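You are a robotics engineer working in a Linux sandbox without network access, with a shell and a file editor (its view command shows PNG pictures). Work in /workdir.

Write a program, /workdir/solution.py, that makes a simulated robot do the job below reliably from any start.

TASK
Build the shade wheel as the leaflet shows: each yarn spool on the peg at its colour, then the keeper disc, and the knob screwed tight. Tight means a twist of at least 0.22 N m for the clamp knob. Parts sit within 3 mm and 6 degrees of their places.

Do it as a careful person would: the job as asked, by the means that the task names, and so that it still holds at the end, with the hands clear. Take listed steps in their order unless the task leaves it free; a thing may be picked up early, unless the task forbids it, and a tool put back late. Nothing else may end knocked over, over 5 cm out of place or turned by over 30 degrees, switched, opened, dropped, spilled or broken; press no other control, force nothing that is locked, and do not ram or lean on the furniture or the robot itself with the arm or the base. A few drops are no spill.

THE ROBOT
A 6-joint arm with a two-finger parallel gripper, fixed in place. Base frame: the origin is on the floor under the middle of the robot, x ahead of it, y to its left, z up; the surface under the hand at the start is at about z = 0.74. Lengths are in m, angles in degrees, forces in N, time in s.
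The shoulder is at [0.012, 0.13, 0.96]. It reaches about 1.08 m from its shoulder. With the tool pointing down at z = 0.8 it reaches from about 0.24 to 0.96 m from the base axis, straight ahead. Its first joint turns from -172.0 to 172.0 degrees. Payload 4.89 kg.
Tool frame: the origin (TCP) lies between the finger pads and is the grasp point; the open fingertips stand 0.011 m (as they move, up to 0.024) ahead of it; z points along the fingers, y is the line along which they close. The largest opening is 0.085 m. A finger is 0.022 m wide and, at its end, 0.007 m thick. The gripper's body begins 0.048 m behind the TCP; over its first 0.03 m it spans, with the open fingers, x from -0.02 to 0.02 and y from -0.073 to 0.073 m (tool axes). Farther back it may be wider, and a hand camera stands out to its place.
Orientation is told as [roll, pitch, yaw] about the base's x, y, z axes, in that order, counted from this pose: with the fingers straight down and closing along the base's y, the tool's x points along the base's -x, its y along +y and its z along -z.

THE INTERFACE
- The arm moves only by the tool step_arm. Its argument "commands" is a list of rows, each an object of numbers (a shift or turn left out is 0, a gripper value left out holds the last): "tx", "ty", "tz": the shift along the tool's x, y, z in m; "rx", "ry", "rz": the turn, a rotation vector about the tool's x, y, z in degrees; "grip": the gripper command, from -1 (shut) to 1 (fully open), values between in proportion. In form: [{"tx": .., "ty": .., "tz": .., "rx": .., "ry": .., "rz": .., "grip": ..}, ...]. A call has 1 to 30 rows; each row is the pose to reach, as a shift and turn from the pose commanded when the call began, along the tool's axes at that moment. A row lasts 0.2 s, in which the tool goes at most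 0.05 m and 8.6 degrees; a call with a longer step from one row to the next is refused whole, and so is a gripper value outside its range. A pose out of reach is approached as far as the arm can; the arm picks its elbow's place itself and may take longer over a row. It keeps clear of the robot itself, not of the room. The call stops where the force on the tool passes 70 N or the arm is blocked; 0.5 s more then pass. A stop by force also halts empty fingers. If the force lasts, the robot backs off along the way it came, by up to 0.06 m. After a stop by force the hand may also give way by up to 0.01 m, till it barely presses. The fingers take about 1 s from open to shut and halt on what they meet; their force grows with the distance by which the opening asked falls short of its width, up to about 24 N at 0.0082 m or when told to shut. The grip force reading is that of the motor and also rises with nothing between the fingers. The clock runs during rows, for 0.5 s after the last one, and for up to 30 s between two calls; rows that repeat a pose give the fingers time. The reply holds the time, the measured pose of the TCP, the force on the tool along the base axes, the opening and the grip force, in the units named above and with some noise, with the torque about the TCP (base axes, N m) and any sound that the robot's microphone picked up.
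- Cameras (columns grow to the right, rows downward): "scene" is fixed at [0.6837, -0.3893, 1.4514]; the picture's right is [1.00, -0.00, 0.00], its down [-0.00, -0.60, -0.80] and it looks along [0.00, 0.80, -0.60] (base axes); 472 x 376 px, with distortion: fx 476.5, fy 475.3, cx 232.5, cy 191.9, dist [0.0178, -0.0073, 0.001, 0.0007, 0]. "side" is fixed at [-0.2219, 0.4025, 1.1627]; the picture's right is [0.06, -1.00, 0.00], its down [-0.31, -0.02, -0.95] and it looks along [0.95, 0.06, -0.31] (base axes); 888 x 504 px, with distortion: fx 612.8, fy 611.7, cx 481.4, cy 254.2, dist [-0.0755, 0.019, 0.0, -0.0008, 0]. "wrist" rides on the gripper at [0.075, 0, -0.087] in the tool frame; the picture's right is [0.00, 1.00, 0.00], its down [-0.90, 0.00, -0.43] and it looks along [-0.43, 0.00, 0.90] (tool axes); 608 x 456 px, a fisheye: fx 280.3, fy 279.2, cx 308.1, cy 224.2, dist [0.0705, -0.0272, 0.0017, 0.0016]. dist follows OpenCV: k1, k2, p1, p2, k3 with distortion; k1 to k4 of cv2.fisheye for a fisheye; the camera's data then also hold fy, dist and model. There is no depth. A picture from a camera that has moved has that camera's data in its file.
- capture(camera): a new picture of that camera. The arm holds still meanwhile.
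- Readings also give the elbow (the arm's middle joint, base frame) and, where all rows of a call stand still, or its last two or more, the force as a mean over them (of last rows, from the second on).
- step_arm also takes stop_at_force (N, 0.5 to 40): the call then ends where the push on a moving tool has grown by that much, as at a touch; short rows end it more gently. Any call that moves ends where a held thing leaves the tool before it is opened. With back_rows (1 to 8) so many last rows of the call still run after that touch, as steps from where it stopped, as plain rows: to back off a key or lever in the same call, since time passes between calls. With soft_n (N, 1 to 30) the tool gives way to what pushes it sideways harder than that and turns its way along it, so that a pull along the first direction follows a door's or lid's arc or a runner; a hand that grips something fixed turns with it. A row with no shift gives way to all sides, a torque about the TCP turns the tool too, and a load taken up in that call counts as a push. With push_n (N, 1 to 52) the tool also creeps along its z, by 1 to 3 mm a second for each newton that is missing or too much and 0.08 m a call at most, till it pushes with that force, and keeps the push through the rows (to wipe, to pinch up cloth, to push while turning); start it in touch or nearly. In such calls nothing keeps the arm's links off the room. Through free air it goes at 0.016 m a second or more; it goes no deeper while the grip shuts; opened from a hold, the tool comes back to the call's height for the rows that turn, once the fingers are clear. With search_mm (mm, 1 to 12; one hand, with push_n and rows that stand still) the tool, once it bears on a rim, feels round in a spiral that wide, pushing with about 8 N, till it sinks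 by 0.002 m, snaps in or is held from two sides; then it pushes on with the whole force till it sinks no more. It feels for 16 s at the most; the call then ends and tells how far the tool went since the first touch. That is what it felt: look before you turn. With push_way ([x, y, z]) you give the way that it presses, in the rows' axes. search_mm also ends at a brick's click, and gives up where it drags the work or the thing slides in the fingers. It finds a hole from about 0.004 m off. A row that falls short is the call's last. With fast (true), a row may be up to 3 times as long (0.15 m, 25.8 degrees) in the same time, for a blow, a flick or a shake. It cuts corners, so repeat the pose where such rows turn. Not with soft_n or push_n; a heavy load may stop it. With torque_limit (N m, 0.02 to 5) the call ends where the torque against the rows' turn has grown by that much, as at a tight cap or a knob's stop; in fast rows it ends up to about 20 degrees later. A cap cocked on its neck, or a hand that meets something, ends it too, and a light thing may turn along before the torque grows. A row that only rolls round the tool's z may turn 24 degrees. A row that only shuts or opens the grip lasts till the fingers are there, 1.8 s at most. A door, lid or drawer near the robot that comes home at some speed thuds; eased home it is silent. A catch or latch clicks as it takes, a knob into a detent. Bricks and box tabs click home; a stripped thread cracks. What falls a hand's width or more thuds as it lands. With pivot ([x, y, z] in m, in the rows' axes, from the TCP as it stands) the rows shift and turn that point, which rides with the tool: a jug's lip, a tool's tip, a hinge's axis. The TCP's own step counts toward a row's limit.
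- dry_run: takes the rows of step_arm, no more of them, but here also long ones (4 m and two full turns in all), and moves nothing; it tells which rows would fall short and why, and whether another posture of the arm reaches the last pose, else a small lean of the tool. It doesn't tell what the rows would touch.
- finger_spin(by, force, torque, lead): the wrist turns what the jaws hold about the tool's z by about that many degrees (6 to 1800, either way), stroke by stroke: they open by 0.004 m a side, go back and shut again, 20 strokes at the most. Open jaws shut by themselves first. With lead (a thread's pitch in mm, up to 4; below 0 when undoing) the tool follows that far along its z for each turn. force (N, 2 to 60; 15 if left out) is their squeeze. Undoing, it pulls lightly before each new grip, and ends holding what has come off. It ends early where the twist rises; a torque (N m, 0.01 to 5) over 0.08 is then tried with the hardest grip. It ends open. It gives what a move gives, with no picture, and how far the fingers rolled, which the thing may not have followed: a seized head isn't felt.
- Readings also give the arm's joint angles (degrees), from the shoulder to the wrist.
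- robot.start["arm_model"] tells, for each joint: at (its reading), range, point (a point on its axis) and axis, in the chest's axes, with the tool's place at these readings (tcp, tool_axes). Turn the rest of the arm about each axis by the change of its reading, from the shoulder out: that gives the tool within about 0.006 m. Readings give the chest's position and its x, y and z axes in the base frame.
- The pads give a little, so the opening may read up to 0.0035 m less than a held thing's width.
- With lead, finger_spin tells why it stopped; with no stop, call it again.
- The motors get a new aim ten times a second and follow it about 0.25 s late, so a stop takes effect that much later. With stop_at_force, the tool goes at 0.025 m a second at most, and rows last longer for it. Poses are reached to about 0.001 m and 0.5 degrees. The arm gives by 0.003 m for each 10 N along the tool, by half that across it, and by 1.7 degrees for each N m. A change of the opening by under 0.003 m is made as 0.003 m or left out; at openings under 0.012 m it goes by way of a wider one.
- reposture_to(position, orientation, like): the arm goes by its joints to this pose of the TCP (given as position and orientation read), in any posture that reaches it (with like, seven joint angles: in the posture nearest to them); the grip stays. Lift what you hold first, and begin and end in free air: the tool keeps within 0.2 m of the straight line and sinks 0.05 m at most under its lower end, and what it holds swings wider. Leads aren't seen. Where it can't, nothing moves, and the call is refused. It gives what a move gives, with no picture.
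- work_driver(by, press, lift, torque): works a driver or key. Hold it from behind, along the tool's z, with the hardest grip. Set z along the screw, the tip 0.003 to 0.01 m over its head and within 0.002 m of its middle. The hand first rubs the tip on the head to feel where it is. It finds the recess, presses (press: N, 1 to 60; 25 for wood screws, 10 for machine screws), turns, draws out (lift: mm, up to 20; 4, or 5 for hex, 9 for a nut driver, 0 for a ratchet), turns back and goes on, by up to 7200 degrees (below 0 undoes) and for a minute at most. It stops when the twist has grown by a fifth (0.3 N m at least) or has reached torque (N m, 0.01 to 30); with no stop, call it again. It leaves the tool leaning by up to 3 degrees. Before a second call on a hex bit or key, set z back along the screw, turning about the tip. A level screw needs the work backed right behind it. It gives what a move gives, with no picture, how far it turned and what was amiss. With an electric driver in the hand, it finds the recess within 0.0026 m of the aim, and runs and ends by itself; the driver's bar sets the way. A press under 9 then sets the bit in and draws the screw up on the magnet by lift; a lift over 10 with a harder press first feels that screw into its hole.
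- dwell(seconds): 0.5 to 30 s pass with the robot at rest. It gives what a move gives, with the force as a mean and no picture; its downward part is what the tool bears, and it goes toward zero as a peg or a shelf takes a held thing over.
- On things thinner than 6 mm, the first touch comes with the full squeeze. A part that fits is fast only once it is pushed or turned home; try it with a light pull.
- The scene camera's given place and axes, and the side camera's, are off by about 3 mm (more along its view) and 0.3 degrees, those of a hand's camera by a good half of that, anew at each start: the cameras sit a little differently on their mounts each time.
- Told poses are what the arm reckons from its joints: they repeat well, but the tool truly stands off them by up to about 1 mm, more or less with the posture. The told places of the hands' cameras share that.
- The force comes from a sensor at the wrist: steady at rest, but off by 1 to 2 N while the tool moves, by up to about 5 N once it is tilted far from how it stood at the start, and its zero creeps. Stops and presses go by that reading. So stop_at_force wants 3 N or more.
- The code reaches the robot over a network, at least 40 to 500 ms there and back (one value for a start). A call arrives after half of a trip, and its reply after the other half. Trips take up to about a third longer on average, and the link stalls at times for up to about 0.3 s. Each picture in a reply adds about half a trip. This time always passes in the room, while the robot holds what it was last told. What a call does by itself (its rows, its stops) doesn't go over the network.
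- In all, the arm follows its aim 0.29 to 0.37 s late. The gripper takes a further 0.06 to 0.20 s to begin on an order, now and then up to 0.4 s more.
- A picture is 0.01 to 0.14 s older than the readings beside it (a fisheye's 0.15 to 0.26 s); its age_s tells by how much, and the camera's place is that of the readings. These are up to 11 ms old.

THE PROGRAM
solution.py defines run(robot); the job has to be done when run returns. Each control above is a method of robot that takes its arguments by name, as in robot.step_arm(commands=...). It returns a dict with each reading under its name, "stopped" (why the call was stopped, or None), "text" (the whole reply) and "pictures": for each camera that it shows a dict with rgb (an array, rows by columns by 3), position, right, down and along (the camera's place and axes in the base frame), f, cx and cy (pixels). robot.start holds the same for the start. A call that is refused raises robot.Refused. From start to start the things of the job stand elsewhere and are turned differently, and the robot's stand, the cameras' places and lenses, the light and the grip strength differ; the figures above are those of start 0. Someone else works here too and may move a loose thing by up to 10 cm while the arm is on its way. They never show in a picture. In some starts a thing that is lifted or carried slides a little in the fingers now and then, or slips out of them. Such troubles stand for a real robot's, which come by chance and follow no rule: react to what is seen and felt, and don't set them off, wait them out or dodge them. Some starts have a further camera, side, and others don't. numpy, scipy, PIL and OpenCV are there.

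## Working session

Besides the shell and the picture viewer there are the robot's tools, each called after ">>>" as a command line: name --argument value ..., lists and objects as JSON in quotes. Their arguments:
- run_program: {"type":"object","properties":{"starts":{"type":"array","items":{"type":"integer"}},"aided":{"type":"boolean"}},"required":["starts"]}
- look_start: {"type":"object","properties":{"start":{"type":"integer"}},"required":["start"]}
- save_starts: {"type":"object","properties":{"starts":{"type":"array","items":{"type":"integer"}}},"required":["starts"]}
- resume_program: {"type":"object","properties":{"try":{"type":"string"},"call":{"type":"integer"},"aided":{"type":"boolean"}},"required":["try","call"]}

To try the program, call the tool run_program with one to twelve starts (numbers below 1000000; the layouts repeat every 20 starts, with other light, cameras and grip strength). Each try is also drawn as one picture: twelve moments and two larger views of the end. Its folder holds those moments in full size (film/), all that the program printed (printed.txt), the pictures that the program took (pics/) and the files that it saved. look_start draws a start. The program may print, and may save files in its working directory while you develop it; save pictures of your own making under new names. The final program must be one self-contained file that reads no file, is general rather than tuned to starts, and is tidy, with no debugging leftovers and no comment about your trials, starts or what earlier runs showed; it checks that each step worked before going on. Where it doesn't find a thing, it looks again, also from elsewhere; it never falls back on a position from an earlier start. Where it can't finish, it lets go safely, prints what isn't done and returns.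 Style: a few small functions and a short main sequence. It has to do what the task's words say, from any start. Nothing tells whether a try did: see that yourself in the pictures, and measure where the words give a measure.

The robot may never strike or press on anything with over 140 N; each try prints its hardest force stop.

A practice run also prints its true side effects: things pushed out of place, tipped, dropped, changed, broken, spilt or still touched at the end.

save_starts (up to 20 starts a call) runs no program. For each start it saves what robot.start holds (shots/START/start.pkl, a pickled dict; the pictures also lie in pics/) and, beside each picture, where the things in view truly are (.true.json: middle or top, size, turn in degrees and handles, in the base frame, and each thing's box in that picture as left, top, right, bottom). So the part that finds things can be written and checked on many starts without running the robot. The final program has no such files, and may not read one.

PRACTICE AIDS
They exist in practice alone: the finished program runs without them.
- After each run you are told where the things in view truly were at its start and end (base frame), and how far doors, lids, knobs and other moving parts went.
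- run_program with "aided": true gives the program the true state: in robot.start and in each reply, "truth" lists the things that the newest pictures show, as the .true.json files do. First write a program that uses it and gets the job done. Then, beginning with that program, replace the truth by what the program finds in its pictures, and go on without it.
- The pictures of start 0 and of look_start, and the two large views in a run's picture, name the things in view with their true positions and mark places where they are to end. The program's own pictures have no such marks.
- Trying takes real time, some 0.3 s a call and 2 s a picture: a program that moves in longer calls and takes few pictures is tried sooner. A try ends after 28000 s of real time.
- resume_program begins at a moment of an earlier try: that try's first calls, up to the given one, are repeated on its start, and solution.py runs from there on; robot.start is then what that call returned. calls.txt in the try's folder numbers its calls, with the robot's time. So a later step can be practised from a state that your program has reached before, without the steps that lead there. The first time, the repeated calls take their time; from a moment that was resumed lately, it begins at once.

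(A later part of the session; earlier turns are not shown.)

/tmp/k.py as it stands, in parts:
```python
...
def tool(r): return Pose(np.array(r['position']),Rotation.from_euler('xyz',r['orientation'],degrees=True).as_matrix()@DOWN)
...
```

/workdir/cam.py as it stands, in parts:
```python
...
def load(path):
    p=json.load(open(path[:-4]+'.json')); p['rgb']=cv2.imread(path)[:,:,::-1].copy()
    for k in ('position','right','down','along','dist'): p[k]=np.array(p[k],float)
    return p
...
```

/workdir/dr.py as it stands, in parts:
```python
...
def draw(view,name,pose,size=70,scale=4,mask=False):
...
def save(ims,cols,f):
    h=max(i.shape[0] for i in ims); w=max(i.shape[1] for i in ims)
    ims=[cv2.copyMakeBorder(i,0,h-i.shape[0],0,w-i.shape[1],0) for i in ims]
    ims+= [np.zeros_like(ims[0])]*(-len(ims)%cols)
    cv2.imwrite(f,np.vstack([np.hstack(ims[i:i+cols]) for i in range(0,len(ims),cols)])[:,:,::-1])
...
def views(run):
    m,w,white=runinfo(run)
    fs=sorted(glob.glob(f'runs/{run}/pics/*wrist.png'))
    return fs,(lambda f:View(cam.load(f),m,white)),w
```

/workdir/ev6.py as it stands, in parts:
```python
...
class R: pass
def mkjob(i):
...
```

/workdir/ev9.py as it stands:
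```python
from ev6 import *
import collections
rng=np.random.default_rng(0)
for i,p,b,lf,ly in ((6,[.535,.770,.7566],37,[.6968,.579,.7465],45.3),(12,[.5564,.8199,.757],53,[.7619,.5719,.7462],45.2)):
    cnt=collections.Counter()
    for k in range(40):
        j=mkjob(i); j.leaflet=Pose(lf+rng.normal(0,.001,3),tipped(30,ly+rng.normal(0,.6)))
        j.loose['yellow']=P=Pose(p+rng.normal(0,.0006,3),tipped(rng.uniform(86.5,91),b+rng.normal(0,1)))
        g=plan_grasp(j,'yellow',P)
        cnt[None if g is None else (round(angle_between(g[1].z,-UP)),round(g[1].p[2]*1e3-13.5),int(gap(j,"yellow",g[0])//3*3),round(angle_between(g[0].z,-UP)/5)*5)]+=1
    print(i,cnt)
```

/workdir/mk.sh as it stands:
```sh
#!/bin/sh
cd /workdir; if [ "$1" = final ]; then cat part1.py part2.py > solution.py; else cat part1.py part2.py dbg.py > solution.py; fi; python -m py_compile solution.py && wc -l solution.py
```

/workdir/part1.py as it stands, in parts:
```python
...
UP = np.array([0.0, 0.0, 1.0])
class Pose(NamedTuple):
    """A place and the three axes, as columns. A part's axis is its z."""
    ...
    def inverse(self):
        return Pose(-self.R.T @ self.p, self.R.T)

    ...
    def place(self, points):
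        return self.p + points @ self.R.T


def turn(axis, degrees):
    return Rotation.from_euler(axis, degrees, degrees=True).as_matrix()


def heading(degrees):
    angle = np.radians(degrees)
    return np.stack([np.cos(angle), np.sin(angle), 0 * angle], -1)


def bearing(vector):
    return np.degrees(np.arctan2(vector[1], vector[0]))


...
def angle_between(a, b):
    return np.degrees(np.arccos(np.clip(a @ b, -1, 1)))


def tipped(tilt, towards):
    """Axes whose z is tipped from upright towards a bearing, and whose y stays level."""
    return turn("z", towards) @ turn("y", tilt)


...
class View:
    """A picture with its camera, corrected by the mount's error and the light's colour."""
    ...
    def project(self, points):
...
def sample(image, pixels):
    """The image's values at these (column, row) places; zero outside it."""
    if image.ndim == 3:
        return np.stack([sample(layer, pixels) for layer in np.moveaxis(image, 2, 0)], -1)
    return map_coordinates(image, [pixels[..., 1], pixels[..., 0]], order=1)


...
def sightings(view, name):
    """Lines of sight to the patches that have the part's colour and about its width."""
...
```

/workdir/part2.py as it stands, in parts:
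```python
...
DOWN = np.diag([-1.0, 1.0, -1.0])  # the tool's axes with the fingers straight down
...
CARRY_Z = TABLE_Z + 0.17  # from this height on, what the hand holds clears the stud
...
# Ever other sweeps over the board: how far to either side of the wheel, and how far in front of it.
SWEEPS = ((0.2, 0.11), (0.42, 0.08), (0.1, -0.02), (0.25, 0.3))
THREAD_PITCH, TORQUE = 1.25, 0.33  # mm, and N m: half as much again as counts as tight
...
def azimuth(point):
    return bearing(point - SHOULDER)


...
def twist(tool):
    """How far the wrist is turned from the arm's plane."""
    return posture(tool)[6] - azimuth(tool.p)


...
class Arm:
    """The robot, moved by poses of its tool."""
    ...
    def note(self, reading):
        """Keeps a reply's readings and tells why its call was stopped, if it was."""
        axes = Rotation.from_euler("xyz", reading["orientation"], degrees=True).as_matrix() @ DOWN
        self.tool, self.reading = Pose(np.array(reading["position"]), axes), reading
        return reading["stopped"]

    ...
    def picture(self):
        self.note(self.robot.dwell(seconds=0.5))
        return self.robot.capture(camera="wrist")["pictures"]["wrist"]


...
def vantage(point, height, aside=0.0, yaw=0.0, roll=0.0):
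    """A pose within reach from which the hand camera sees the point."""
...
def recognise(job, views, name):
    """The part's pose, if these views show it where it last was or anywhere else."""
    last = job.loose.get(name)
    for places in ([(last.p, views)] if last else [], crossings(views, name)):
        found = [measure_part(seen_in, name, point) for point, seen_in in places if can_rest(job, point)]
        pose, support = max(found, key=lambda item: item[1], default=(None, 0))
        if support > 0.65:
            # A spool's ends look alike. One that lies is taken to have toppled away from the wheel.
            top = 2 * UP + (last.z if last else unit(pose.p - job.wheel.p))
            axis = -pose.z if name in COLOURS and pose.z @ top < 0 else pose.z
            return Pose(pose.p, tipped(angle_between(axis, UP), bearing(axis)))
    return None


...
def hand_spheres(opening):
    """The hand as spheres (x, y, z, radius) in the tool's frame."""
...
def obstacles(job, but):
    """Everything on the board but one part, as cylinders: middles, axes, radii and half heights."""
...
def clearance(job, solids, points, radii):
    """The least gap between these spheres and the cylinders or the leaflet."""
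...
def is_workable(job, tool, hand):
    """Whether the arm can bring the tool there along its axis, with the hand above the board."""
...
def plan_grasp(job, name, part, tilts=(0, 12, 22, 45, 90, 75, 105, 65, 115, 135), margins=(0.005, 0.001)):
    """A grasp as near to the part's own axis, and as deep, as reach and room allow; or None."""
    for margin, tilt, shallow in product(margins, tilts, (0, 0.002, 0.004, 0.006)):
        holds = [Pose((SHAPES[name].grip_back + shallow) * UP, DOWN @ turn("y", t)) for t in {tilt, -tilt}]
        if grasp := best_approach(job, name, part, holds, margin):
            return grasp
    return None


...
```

```bash
cd /workdir && sed -i 's/product(margins, tilts, (0, 0.002, 0.004, 0.006))/product(margins, tilts, (0, 0.002, 0.004))/' part2.py && python ev9.py && python - <<'EOF'
from ev6 import *
j=mkjob(6); j.leaflet=Pose(np.array([.6968,.579,.7465]),tipped(30,45.3)); P=Pose(np.array([.535,.770,.7566]),tipped(88,37)); j.loose['yellow']=P
S=obstacles(j,'yellow')
for fg in (.0055,.004):
  hand=hand_spheres(.036+2*fg)
  for t in (90,105,115):
    for sh in (0,.002,.004):
        row=[]
        for spin in range(0,360,10):
          for sg in (1,-1):
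            hold=Pose((.0135+sh)*UP,DOWN@turn('y',sg*t)); tool=Pose(P.p,P.R@turn('z',spin))@hold.inverse()
            if angle_between(tool.z,-UP)<45 and abs(twist(tool))<140 and sg==1:
                sp=tool.place(hand[:,:3]); gs=[clearance(j,S,sp[k:k+1],hand[k:k+1,3]) for k in range(len(hand))]; k=int(np.argmin(gs))
                row.append(f"{spin}:{'W' if is_workable(j,tool,hand) else '-'}{gs[k]*1e3:.0f}@{hand[k,2]*1e3:.0f}")
        print(fg,t,sh,' '.join(row))
EOF
```

```text
6 Counter({(105, 2, 0, 20): 14, (105, 0, 0, 20): 12, (105, 0, 0, 15): 6, (135, 4, 3, 45): 2, (105, 4, 0, 20): 1, (105, 4, 3, 20): 1, (135, 4, 3, 50): 1, (105, 2, 0, 15): 1, (105, 4, 3, 25): 1, (105, 2, 3, 20): 1})
12 Counter({(105, 0, 54, 15): 22, (105, 0, 51, 15): 6, (105, 0, 57, 15): 6, (105, 0, 54, 20): 3, (105, 0, 51, 20): 2, (105, 0, 57, 20): 1})
0.0055 90 0 0:W-3@-33 10:W-6@-33 20:--12@-101 30:--14@-101 40:--18@-101 320:-10@12 330:-6@12 340:-4@12 350:-1@-33
0.0055 90 0.002 0:W-2@-33 10:W-5@-33 20:--11@-101 30:--13@-101 40:--17@-101 320:-11@12 330:-7@12 340:-4@12 350:-2@-33
0.0055 90 0.004 0:W-1@-33 10:W-4@-101 20:W-10@-101 30:--12@-101 40:--16@-101 320:-13@12 330:-8@12 340:-5@12 350:-3@12
0.0055 105 0 0:W1@12 10:--1@-12 20:--4@-12 30:--4@-33 40:--10@-33 320:-11@12 330:-7@12 340:-4@12 350:-2@12
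0.0055 105 0.002 0:W1@12 10:W-1@-12 20:--4@-12 30:--4@-12 40:--8@-33 320:-13@12 330:-8@12 340:-5@12 350:W3@12
0.0055 105 0.004 0:W1@12 10:W-1@0 20:--3@-12 30:--4@-12 40:--7@-33 320:-14@12 330:-10@12 340:-6@12 350:W3@12
0.0055 115 0 0:W1@12 10:-0@0 20:--2@-12 30:--4@-12 330:-8@12 340:-5@12 350:-3@12
0.0055 115 0.002 0:W2@12 10:W-0@0 20:--1@0 30:--4@-12 330:-9@12 340:-6@12 350:W3@12
0.0055 115 0.004 0:W2@12 10:W-0@0 20:--2@0 30:--3@-12 330:-10@12 340:-6@12 350:W4@12
0.004 90 0 0:W-3@-33 10:W-6@-33 20:--12@-101 30:--14@-101 40:--18@-101 320:-11@12 330:-8@12 340:-5@12 350:-1@-33
0.004 90 0.002 0:W-2@-33 10:W-5@-33 20:--11@-101 30:--13@-101 40:--17@-101 320:-12@12 330:-9@12 340:-6@12 350:-2@-33
0.004 90 0.004 0:W-1@-33 10:W-4@-101 20:W-10@-101 30:--12@-101 40:--16@-101 320:-14@12 330:-10@12 340:-7@12 350:-4@-33
0.004 105 0 0:W3@12 10:--0@-12 20:--3@-12 30:--4@-33 40:--9@-33 320:-12@12 330:-9@12 340:-6@12 350:-4@12
0.004 105 0.002 0:W3@12 10:W0@-12 20:--4@-12 30:--4@-12 40:--8@-33 320:-14@12 330:-10@12 340:-7@12 350:W4@12
0.004 105 0.004 0:W3@12 10:W1@0 20:--3@-12 30:--4@-12 40:--7@-33 320:-15@12 330:-11@12 340:-7@12 350:W5@12
0.004 115 0 0:W3@12 10:-2@0 20:--2@-12 30:--4@-12 330:-9@12 340:-6@12 350:-4@12
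0.004 115 0.002 0:W3@12 10:W1@0 20:--0@-12 30:--4@-12 330:-10@12 340:-7@12 350:W5@12
0.004 115 0.004 0:W3@12 10:W1@0 20:--1@0 30:--2@-12 330:-11@12 340:-8@12 350:W5@12
```

```bash
cd /workdir && python - <<'EOF'
import re,glob,numpy as np,collections
D=collections.defaultdict(list)
for f in sorted(glob.glob('runs/013_*/debug.txt')):
    run=f.split('/')[1][9:]; L=open(f).read().splitlines(); last=None
    for k,l in enumerate(L):
        t=l.strip()
        if t.startswith('measure ') : last=(t.split()[1],float(t.split(',')[-1].strip(' )')))
        if t.startswith('locate') and 'SETBACK' not in t and last: D['locate '+('spool' if last[0] not in('disc','knob') else last[0])].append((last[1],run,last[0]))
        for key in ('pregrasp','measure_hold','track_wheel'):
            if t.startswith(key): D[key].append((float(t.split('sup')[-1]),run,k))
        if t.startswith('measure_leaflet'): D['leaf'].append((float(t.split(',')[-1].strip(' )')),run,k))
for k,v in D.items(): print(k,len(v),sorted(v)[:12])
EOF
grep -B8 -A8 "fingers missed" runs/013_start33/debug.txt | cut -c1-170; grep -h "torque asked" runs/013_*/debug.txt | cut -c1-130; grep -c survey runs/013_*/debug.txt | tr '\n' ' '
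```

```text
track_wheel 250 [(0.4, '21', 167), (0.4, '31', 155), (0.41, '22', 171), (0.41, '29', 165), (0.41, '33', 161), (0.42, '23', 160), (0.42, '35', 168), (0.42, '36', 161), (0.42, '38', 193), (0.42, '39', 155), (0.5, '22', 139), (0.5, '29', 154)]
leaf 12 [(0.452, '35', 3), (0.554, '32', 3), (0.571, '22', 3), (0.577, '33', 3), (0.58, '38', 3), (0.589, '36', 3), (0.601, '21', 3), (0.601, '31', 3), (0.604, '29', 3), (0.607, '39', 3), (0.64, '26', 3), (0.658, '23', 3)]
locate spool 216 [(0.77, '36', 'green'), (0.777, '36', 'teal'), (0.784, '36', 'green'), (0.791, '36', 'purple'), (0.792, '26', 'yellow'), (0.797, '22', 'teal'), (0.797, '31', 'teal'), (0.8, '38', 'green'), (0.804, '38', 'teal'), (0.811, '21', 'green'), (0.811, '35', 'green'), (0.811, '38', 'green')]
pregrasp 128 [(0.0, '21', 7), (0.0, '22', 23), (0.0, '23', 7), (0.0, '29', 39), (0.0, '35', 127), (0.0, '38', 113), (0.77, '38', 59), (0.84, '22', 87), (0.86, '33', 71), (0.86, '33', 157), (0.86, '35', 79), (0.86, '39', 71)]
measure_hold 117 [(0.68, '21', 150), (0.68, '22', 90), (0.69, '29', 148), (0.7, '39', 138), (0.72, '29', 63), (0.73, '22', 170), (0.73, '29', 164), (0.73, '31', 138), (0.74, '35', 151), (0.74, '36', 112), (0.74, '38', 84), (0.74, '38', 176)]
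locate disc 20 [(0.77, '36', 'disc'), (0.784, '38', 'disc'), (0.791, '23', 'disc'), (0.791, '39', 'disc'), (0.795, '21', 'disc'), (0.805, '33', 'disc'), (0.809, '22', 'disc'), (0.809, '29', 'disc'), (0.82, '31', 'disc'), (0.832, '35', 'disc'), (0.975, '36', 'disc'), (0.977, '21', 'disc')]
locate knob 30 [(0.684, '36', 'knob'), (0.781, '38', 'knob'), (0.789, '21', 'knob'), (0.798, '31', 'knob'), (0.807, '29', 'knob'), (0.816, '39', 'knob'), (0.842, '22', 'knob'), (0.842, '23', 'knob'), (0.851, '33', 'knob'), (0.851, '36', 'knob'), (0.868, '35', 'knob'), (0.895, '31', 'knob')]
      measure purple (P([608.6, 433.2, 795.6] t0.0@-170 x@-0.0), 0.905)
  locate purple -> P([608.6, 433.2, 795.6] t0.0@0 x@-170.1) 
 mount purple -> None 
      measure pink (P([347.3, 579.2, 771.9] t0.0@30 x@0.0), 0.966)
  locate pink -> P([347.3, 579.2, 771.9] t0.0@0 x@29.9) 
   plan_grasp pink -> (P([347.3, 579.2, 785.4] t0.0@0 x@-120.1), P([0.0, 0.0, 13.5] t0.0@0 x@180.0)) 
    pregrasp [-0.1 -0.1 -0.4] sup 0.91
    call 508.5 [0.3468, 0.5787, 0.7848] [0.3, 0.2, 59.5] [0.1, -0.7, 0.5] [0.08, 0.0, 0.0] 0.0467 0.0 None 
   pick SETBACK the fingers missed it
      measure pink (P([412.2, 561.6, 771.4] t0.0@-33 x@0.0), 0.946)
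  locate pink -> P([412.2, 561.6, 771.4] t0.0@0 x@-32.5) 
   plan_grasp pink -> (P([412.2, 561.6, 784.9] t0.0@0 x@-122.5), P([0.0, 0.0, 13.5] t0.0@0 x@180.0)) 
    pregrasp [-0.1  0.1 -0.1] sup 0.92
    call 535.6 [0.4117, 0.5616, 0.7854] [0.0, 0.3, 57.6] [0.3, -0.4, 0.5] [0.04, 0.03, -0.01] 0.0473 0.0 None 
  pick pink -> True 
   measure_hold -> True hold [ 0.1  0.5 14.2] tilt [-0.6 -0.1] sup 0.89
   track_wheel -> True P([626.2, 364.9, 773.7] t0.0@18 x@-135.1) sup 0.50
    call 775.6 [0.5137, 0.3984, 0.8771] [-2.3, 0.5, 21.0] [-0.3, -0.3, -0.2] [0.03, -0.06, -0.03] 0.0521 0.1 the twist at the wris
    call 847.8 [0.6624, 0.4, 0.8742] [-1.2, -0.8, 16.3] [-0.4, 0.1, -0.3] [0.01, -0.09, 0.0] 0.0516 0.0 the twist at the wrist ros
    call 894.0 [0.5842, -0.0497, 0.8733] [1.1, 0.2, -9.6] [-0.1, 0.2, 0.3] [-0.02, 0.02, 0.03] 0.0528 0.1 the twist at the wrist r
    call 980.1 [0.6622, 0.4002, 0.8744] [0.9, 0.4, 21.7] [0.3, -0.5, -0.4] [0.09, 0.04, 0.0] 0.0519 0.0 the twist at the wrist ros
    call 719.2 [0.5558, 0.4354, 0.8698] [-0.3, -0.1, 37.8] [0.1, 0.3, -0.9] [-0.04, 0.0, 0.02] 0.0519 0.1 the twist at the wrist r
    call 919.6 [0.6269, 0.3647, 0.8745] [1.3, 1.1, 28.6] [0.1, 0.0, 0.1] [-0.01, -0.01, 0.0] 0.0519 0.0 the twist at the wrist ros
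    call 797.9 [0.586, -0.221, 0.8745] [-0.9, -0.5, -39.9] [0.3, 0.2, -0.4] [-0.02, 0.03, 0.01] 0.0514 0.0 the twist at the wrist 
    call 839.9 [0.6504, -0.085, 0.8744] [0.2, 0.4, -25.7] [0.0, 0.2, 0.1] [-0.04, -0.01, -0.01] 0.0529 0.0 the twist at the wrist 
    call 938.5 [0.6725, 0.4779, 0.8715] [-0.8, 2.1, 11.6] [-2.4, 1.3, -0.2] [-0.17, -0.36, 0.05] 0.0532 0.0 the twist at the wrist
    call 858.5 [0.6144, 0.3948, 0.8746] [-1.5, 0.0, 26.7] [-0.3, 0.1, 0.6] [-0.02, -0.02, -0.03] 0.0524 0.1 the twist at the wrist
runs/013_start21/debug.txt:1 runs/013_start22/debug.txt:1 runs/013_start23/debug.txt:1 runs/013_start26/debug.txt:8 runs/013_start29/debug.txt:5 runs/013_start31/debug.txt:1 runs/013_start32/debug.txt:8 runs/013_start33/debug.txt:1 runs/013_start35/debug.txt:1 runs/013_start36/debug.txt:1 runs/013_start38/debug.txt:5 runs/013_start39/debug.txt:1 
```

```bash
cd /workdir && for s in 29 38; do n=$(grep -n "it has moved" runs/013_start$s/debug.txt | head -1 | cut -d: -f1); sed -n "$((n-4)),$((n+16))p" runs/013_start$s/debug.txt | cut -c1-200; echo; done; grep -n "knob" runs/013_start36/debug.txt | grep -v survey | cut -c1-150
```

```text
      measure yellow (P([495.7, 653.7, 771.7] t0.0@44 x@-0.0), 0.932)
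  locate yellow -> P([495.7, 653.7, 771.7] t0.0@0 x@43.6) 
   plan_grasp yellow -> (P([495.7, 653.7, 785.2] t0.0@0 x@-126.4), P([0.0, 0.0, 13.5] t0.0@0 x@180.0)) 
    pregrasp [0. 0. 0.] sup 0.00
   pick SETBACK it has moved
      measure yellow (P([420.0, 699.7, 771.9] t0.0@124 x@-0.0), 0.973)
  locate yellow -> P([420.0, 699.7, 771.9] t0.0@0 x@123.7) 
   plan_grasp yellow -> (P([420.0, 699.7, 785.4] t0.0@0 x@-116.3), P([0.0, 0.0, 13.5] t0.0@0 x@180.0)) 
    pregrasp [ 0.2  0.3 -0.7] sup 0.97
    call 221.2 [0.4197, 0.7, 0.7847] [0.0, 0.0, 63.9] [-0.2, 0.0, 0.5] [0.0, -0.03, 0.01] 0.0471 0.1 None 
  pick yellow -> True 
   measure_hold -> True hold [ 0.4  0.2 12.9] tilt [-0.5  0. ] sup 0.88
   track_wheel -> True P([661.7, 400.4, 774.0] t0.0@-83 x@-134.9) sup 0.78
    call 234.6 [0.7028, 0.3435, 0.8518] [0.2, -0.4, 34.8] [0.3, 0.2, 0.5] [-0.02, 0.07, 0.01] 0.0357 35.7 None 
    call 241.1 [0.7028, 0.3425, 0.8121] [0.0, -0.9, 35.3] [0.1, 0.3, 0.2] [-0.01, 0.0, 0.0] 0.0357 35.7 None 
    call 242.9 [0.7025, 0.3425, 0.8089] [0.0, -0.8, 35.3] [0.2, 0.0, 0.7] [0.04, 0.01, 0.0] 0.0357 36.1 TOUCH 
  slip_on -> None 
   track_wheel -> True P([662.0, 400.7, 774.0] t0.0@-80 x@-134.9) sup 0.86
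      measure yellow (P([702.3, 343.0, 796.2] t0.0@6 x@0.0), 0.865)
  locate yellow -> P([702.3, 343.0, 796.2] t0.0@0 x@5.9) 
 mount yellow -> None 

      measure blue (P([570.1, 648.6, 772.6] t0.0@-56 x@-0.0), 1.000)
  locate blue -> P([570.1, 648.6, 772.6] t0.0@0 x@-55.6) 
   plan_grasp blue -> (P([570.1, 648.6, 786.1] t0.0@0 x@-125.6), P([0.0, 0.0, 13.5] t0.0@0 x@180.0)) 
    pregrasp [0. 0. 0.] sup 0.00
   pick SETBACK it has moved
      measure blue (P([503.9, 718.3, 772.9] t0.0@-82 x@-0.0), 0.986)
  locate blue -> P([503.9, 718.3, 772.9] t0.0@0 x@-81.7) 
   plan_grasp blue -> (P([503.9, 718.3, 786.4] t0.0@0 x@-121.7), P([0.0, 0.0, 13.5] t0.0@0 x@180.0)) 
    pregrasp [0.3 0.7 0. ] sup 0.97
    call 483.6 [0.5043, 0.7188, 0.7857] [-0.3, 0.3, 58.1] [-1.0, 1.3, -0.2] [-0.14, -0.14, 0.03] 0.0473 0.0 None 
    call 486.7 [0.5041, 0.7193, 0.8815] [-0.3, 0.3, 58.1] [-1.0, 1.2, 0.0] [-0.13, -0.14, 0.0] 0.0 18.4 stopped in row 6: the held thing left the tool; the commanded pose is now the measured one 
   pick SETBACK stopped in row 6: the held thing left the tool; the commanded pose is now the measured one
      measure blue (P([506.1, 721.0, 772.8] t0.0@-130 x@0.0), 0.953)
  locate blue -> P([506.1, 721.0, 772.8] t0.0@0 x@-129.9) 
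   plan_grasp blue -> (P([506.1, 721.0, 786.3] t0.0@0 x@-119.9), P([0.0, 0.0, 13.5] t0.0@0 x@180.0)) 
    pregrasp [ 0.2 -0.2  0.4] sup 0.99
    call 505.5 [0.5055, 0.7209, 0.7866] [-0.1, 0.1, 60.1] [-0.7, 1.1, -0.4] [-0.16, -0.11, 0.02] 0.0473 0.0 None 
  pick blue -> True 
   measure_hold -> True hold [-1.  -0.1 14.8] tilt [-0.4 -0.1] sup 0.81
   track_wheel -> True P([673.1, 477.9, 774.5] t0.0@-64 x@-136.2) sup 0.61
    call 517.0 [0.7031, 0.5416, 0.8535] [-0.4, -0.2, -26.2] [-0.6, 0.7, -0.2] [-0.06, -0.07, 0.03] 0.0348 23.0 None 

171:      measure knob (P([747.2, -232.5, 762.0] t0.0@136 x@-0.0), 0.991)
172:  locate knob -> P([747.2, -232.5, 762.0] t0.0@0 x@136.4) 
173:   plan_grasp knob -> (P([747.2, -232.5, 777.5] t0.0@0 x@156.4), P([0.0, 0.0, 15.5] t0.0@0 x@180.0)) 
176:  pick knob -> True 
186:      measure knob (P([650.0, -84.7, 862.0] t0.0@180 x@-0.0), 0.851)
187:  locate knob -> P([650.0, -84.7, 862.0] t0.0@0 x@179.9) 
188: mount knob -> None 
194:      measure knob (P([650.0, -84.7, 854.8] t0.0@106 x@0.0), 0.684)
195:  locate knob -> P([650.0, -84.7, 854.8] t0.0@0 x@105.7) 
```

```bash
cd /workdir && for s in 29 38; do grep -n "survey\|locate\|measure " runs/013_start$s/debug.txt | grep -B3 -A4 "^[0-9]*:   *survey" | cut -c1-260 | sed -n 5,30p; echo; done; sed -n 186,196p runs/013_start36/debug.txt | cut -c1-200
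```

```text
75:   survey -> (., ., .) blueP([559.3, 595.1, 771.1] t0.0@0 x@-149.7) purpleP([724.1, 252.8, 771.4] t0.0@0 x@144.3) pinkP([376.6, 629.8, 771.6] t0.0@0 x@-96.7) brownP([527.7, 542.1, 771.2] t0.0@0 x@94.6) discP([888.6, 203.3, 760.7] t0.0@0 x@-44.3) knobP([807.
76:   survey -> (., ., .) blueP([559.1, 593.8, 772.2] t0.0@0 x@-116.7) purpleP([725.5, 252.6, 770.4] t0.0@0 x@-114.5) pinkP([376.8, 628.8, 771.8] t0.0@0 x@178.3) brownP([527.5, 540.8, 772.5] t0.0@0 x@-132.0) discP([890.2, 203.3, 759.7] t0.0@0 x@-137.5) knobP([
77:      measure teal (P([277.8, 418.3, 762.9] t0.0@56 x@0.0), 0.946)
78:   survey -> (., ., .) blueP([559.1, 593.8, 772.2] t0.0@0 x@-116.7) purpleP([725.3, 253.9, 770.3] t0.0@0 x@-134.0) pinkP([376.3, 629.5, 772.6] t0.0@0 x@-104.0) brownP([526.6, 541.5, 772.8] t0.0@0 x@149.5) discP([890.2, 203.3, 759.7] t0.0@0 x@-137.5) knobP([
79:      measure teal (P([277.7, 418.0, 762.6] t0.0@-46 x@-0.0), 0.919)
80:  locate teal -> P([277.7, 418.0, 762.6] t0.0@0 x@-46.1) 
92:      measure teal (P([726.4, 430.5, 795.2] t0.0@-81 x@-0.0), 0.872)
93:  locate teal -> P([726.4, 430.5, 795.2] t0.0@0 x@-81.3) 

8:      measure red (P([327.4, 410.4, 763.0] t0.0@99 x@-0.0), 0.766)
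9:   survey -> (., ., .) orangeP([790.0, 177.5, 770.8] t0.0@0 x@9.6) yellowP([448.9, 764.5, 773.6] t0.0@0 x@-163.2) tealP([291.3, 609.6, 773.8] t0.0@0 x@-113.4) blueP([569.3, 647.2, 773.2] t0.0@0 x@-110.0) purpleP([769.7, 325.9, 770.0] t0.0@0 x@99.7) pinkP([38
10:      measure red (P([328.4, 411.5, 762.8] t0.0@106 x@-0.0), 0.953)
11:  locate red -> P([328.4, 411.5, 762.8] t0.0@0 x@105.7) 
22:      measure red (P([622.6, 430.2, 795.7] t0.0@65 x@0.0), 1.000)
23:  locate red -> P([622.6, 430.2, 795.7] t0.0@0 x@64.9) 

      measure knob (P([650.0, -84.7, 862.0] t0.0@180 x@-0.0), 0.851)
  locate knob -> P([650.0, -84.7, 862.0] t0.0@0 x@179.9) 
 mount knob -> None 
    call 673.5 [0.6502, -0.0851, 0.8775] [0.0, -0.1, -8.2] [-0.6, -0.4, 0.4] [0.04, -0.1, -0.01] 0.0468 0.0 None 
    call 729.4 [0.6511, -0.0849, 0.8764] [0.0, 0.2, -7.7] [1.1, 0.0, 0.6] [-0.02, 0.15, -0.03] 0.0521 0.0 None 720.0
    call 786.0 [0.6514, -0.0851, 0.8756] [0.2, 0.1, -7.4] [0.4, 0.4, 0.2] [-0.08, 0.04, -0.02] 0.0521 0.0 None 720.0
    call 839.9 [0.6504, -0.085, 0.8744] [0.2, 0.4, -25.7] [0.0, 0.2, 0.1] [-0.04, -0.01, -0.01] 0.0529 0.0 the twist at the wrist rose to the torque asked for 592.0
   track_wheel -> True P([650.0, -85.1, 773.8] t0.0@-59 x@-179.7) sup 0.53
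      measure knob (P([650.0, -84.7, 854.8] t0.0@106 x@0.0), 0.684)
  locate knob -> P([650.0, -84.7, 854.8] t0.0@0 x@105.7) 
 tighten -> None 
```

```bash
cd /workdir && python - <<'EOF'
from dr import *
fs,V,w=views('013_start29')
ov=[V(f) for f in [f for f in fs if '/000_' not in f][5:8]]
P=np.array([.278,.417,.762]); ims=[]
for v in ov:
    im=v.picture['rgb'].copy(); q=v.project(P); cv2.circle(im,tuple(q.round().astype(int)),22,(255,0,0),1); ims.append(im)
    print(q,[np.round(np.linalg.norm(np.cross(P-v.camera.p,r)),4) for r in sightings(v,'teal')])
fs,V,w=views('013_start36')
for f in fs[-2:]:
    ims.append(draw(V(f),'knob',Pose(np.array([.650,-.0847,.8548]),np.eye(3)),size=57,scale=4))
save(ims,3,'v/a.png')
EOF
```

```text
[563.66059838 -43.09314293] []
[494.33247841  13.21068433] [np.float64(0.0045), np.float64(0.2133)]
[385.58627832   4.3285077 ] [np.float64(0.2348)]
```

View /workdir/v/a.png

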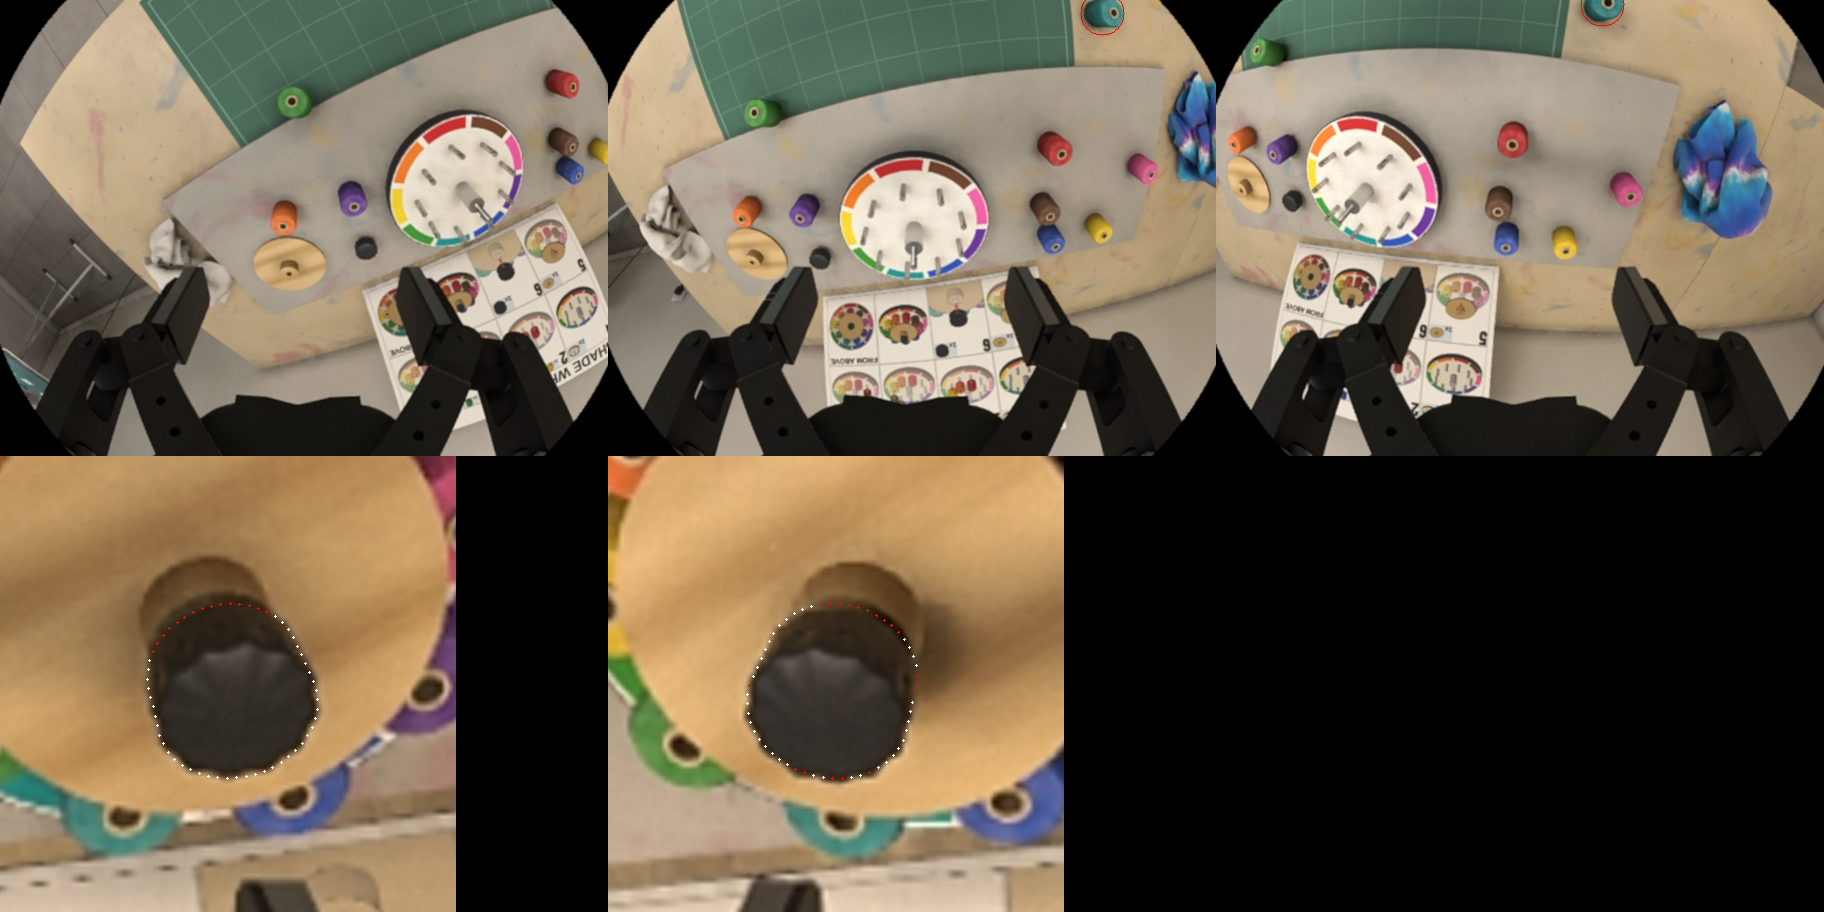

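```bash
cd /workdir && python - <<'EOF'
s=open('part2.py').read()
s=s.replace('SWEEPS = ((0.2, 0.11), (0.42, 0.08), (0.1, -0.02), (0.25, 0.3))','SWEEPS = ((0.2, 0.11), (0.25, 0.3), (0.42, 0.08), (0.1, -0.02))')
assert s.count('if support > 0.65:')==1
s=s.replace('if support > 0.65:','if support > 0.6:')
open('part2.py','w').write(s)
EOF
cat > ev10.py <<'EOF'
from ev6 import *
fs,V,w=views('013_start29'); v0=V([f for f in fs if '/000_' not in f][6])
free=(v0.picture['rgb'].max(2)>60); free=cv2.morphologyEx(free.astype(np.uint8),cv2.MORPH_OPEN,np.ones((5,5))); free[:262]=cv2.morphologyEx(free,cv2.MORPH_CLOSE,np.ones((41,41)))[:262]
free=cv2.erode(np.pad(free,1),np.ones((27,27)))[1:-1,1:-1].astype(np.float32)
tool0=vantage(np.array([.6,.0,.77]),1.03); 
s0=pickle.load(open('shots/0/start.pkl','rb')); a=Arm.__new__(Arm); a.note(s0); rel=a.tool.inverse()@View(s0['pictures']['wrist']).camera
for i in (17,3,10):
    j=mkjob(i); out=heading(azimuth(j.wheel.p)); n=heading(bearing(j.leaflet.z)); l=np.cross(UP,n)
    G=np.array([[j.leaflet.p*[1,1,0]+[0,0,.765]+d*n+s*l for s in np.arange(.6,-.61,-.03)] for d in np.arange(.15,-.58,-.04)])
    first=np.full(G.shape[:2],9)
    for k,(spread,nearer) in reversed(list(enumerate(SWEEPS))):
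        c=0
        for place in j.wheel.p-nearer*out+np.outer([-spread,0,spread],np.cross(UP,out)):
            v0.camera=vantage(place,CARRY_Z+.12)@rel; c=c+(sample(free,v0.project(G))>.5)*(np.linalg.norm(G-v0.camera.p,axis=2)<.65)
        first[c>=2]=k
    for n_,p in j.loose.items(): first.reshape(-1)[np.linalg.norm((G-p.p)[...,:2],axis=2).argmin()]=8
    print(i); print('\n'.join(''.join('0123....#.'[x] for x in row) for row in first))
EOF
python ev10.py > /tmp/o.txt; paste <(sed -n 1,20p /tmp/o.txt) <(sed -n 21,40p /tmp/o.txt) <(sed -n 41,60p /tmp/o.txt)
```

```text
17	3	10
.......333.33333330333.3.................	.........................................	...........3..32..333.22..2.333..........
......333330333333033033322...3..........	..........3....2.......2....3............	.........33333303333333033033333.........
.....3320000233000233323303323333........	........3333333233300302332.33...........	.....33.3233333033332230003333333..3.....
....3222000000000000222230223333.........	....333222333030333000303333333..........	.....3333223300002220020000033322333.....
....222200000000000000000000333333.......	...33320#23300302200002000333333.........	....333220020003000000000000032220233....
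...20000000000000000000000#0033333..3....	..33222000000#3000000000030033323........	...3320000000#00000000000#000000000233...
...00000000#00#0000000000000003220333....	..32100000000030000000003#0003222333.....	...322200#0000000000000000000000002223...
...000000000000000000000000000#0000233...	..21110#00000#0000000000000000#22033.....	...3222200000000000000000000000#0222223..
...000000000000#000000000#000000000233...	..211100000000000000000000#0000000233....	...0000000#0000#0000000000000000000000...
....000000#000000000000000000000022223...	.000000000000000000000000000000000223....	...00000000000000000000000#00000000000...
..110000000000000000000000000000002223...	.0000000000000000000000000#0000011223....	...000000000000000000000000000000000000..
.1110000000000000000000#0000#000000003...	..000000#000#000000000000000000001123....	....0000#0000000000000000000#000000000...
.111000000000#00000000000000000000000....	...000000000000000000000000#000000002....	....100000000000000000000000000000000....
..1111100#000000000000000000000000000....	...0000000000000000000000000000000000....	.....00000000#0000000000#000000000000....
..11111111111111111110000000000000000....	....00000000000000000000000000000000.....	....110000000000111111111000000000001....
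..1111111111111111111110000000000000.....	......0000000011....100000000000000......	....1111100001111111111111110000111111...
...1111111111111111111111000000000.......	.......00............1100000000000.......	.....11111111111111111111111111111111....
.....11111111.....111111111001111111.....	.........................000000..........	......111111111111.....1111111111111.....
......11............1111111111111111.....	............................0............	......1..111111............11111.........
```

```bash
cd /workdir && ./mk.sh
```

```text
975 solution.py
```

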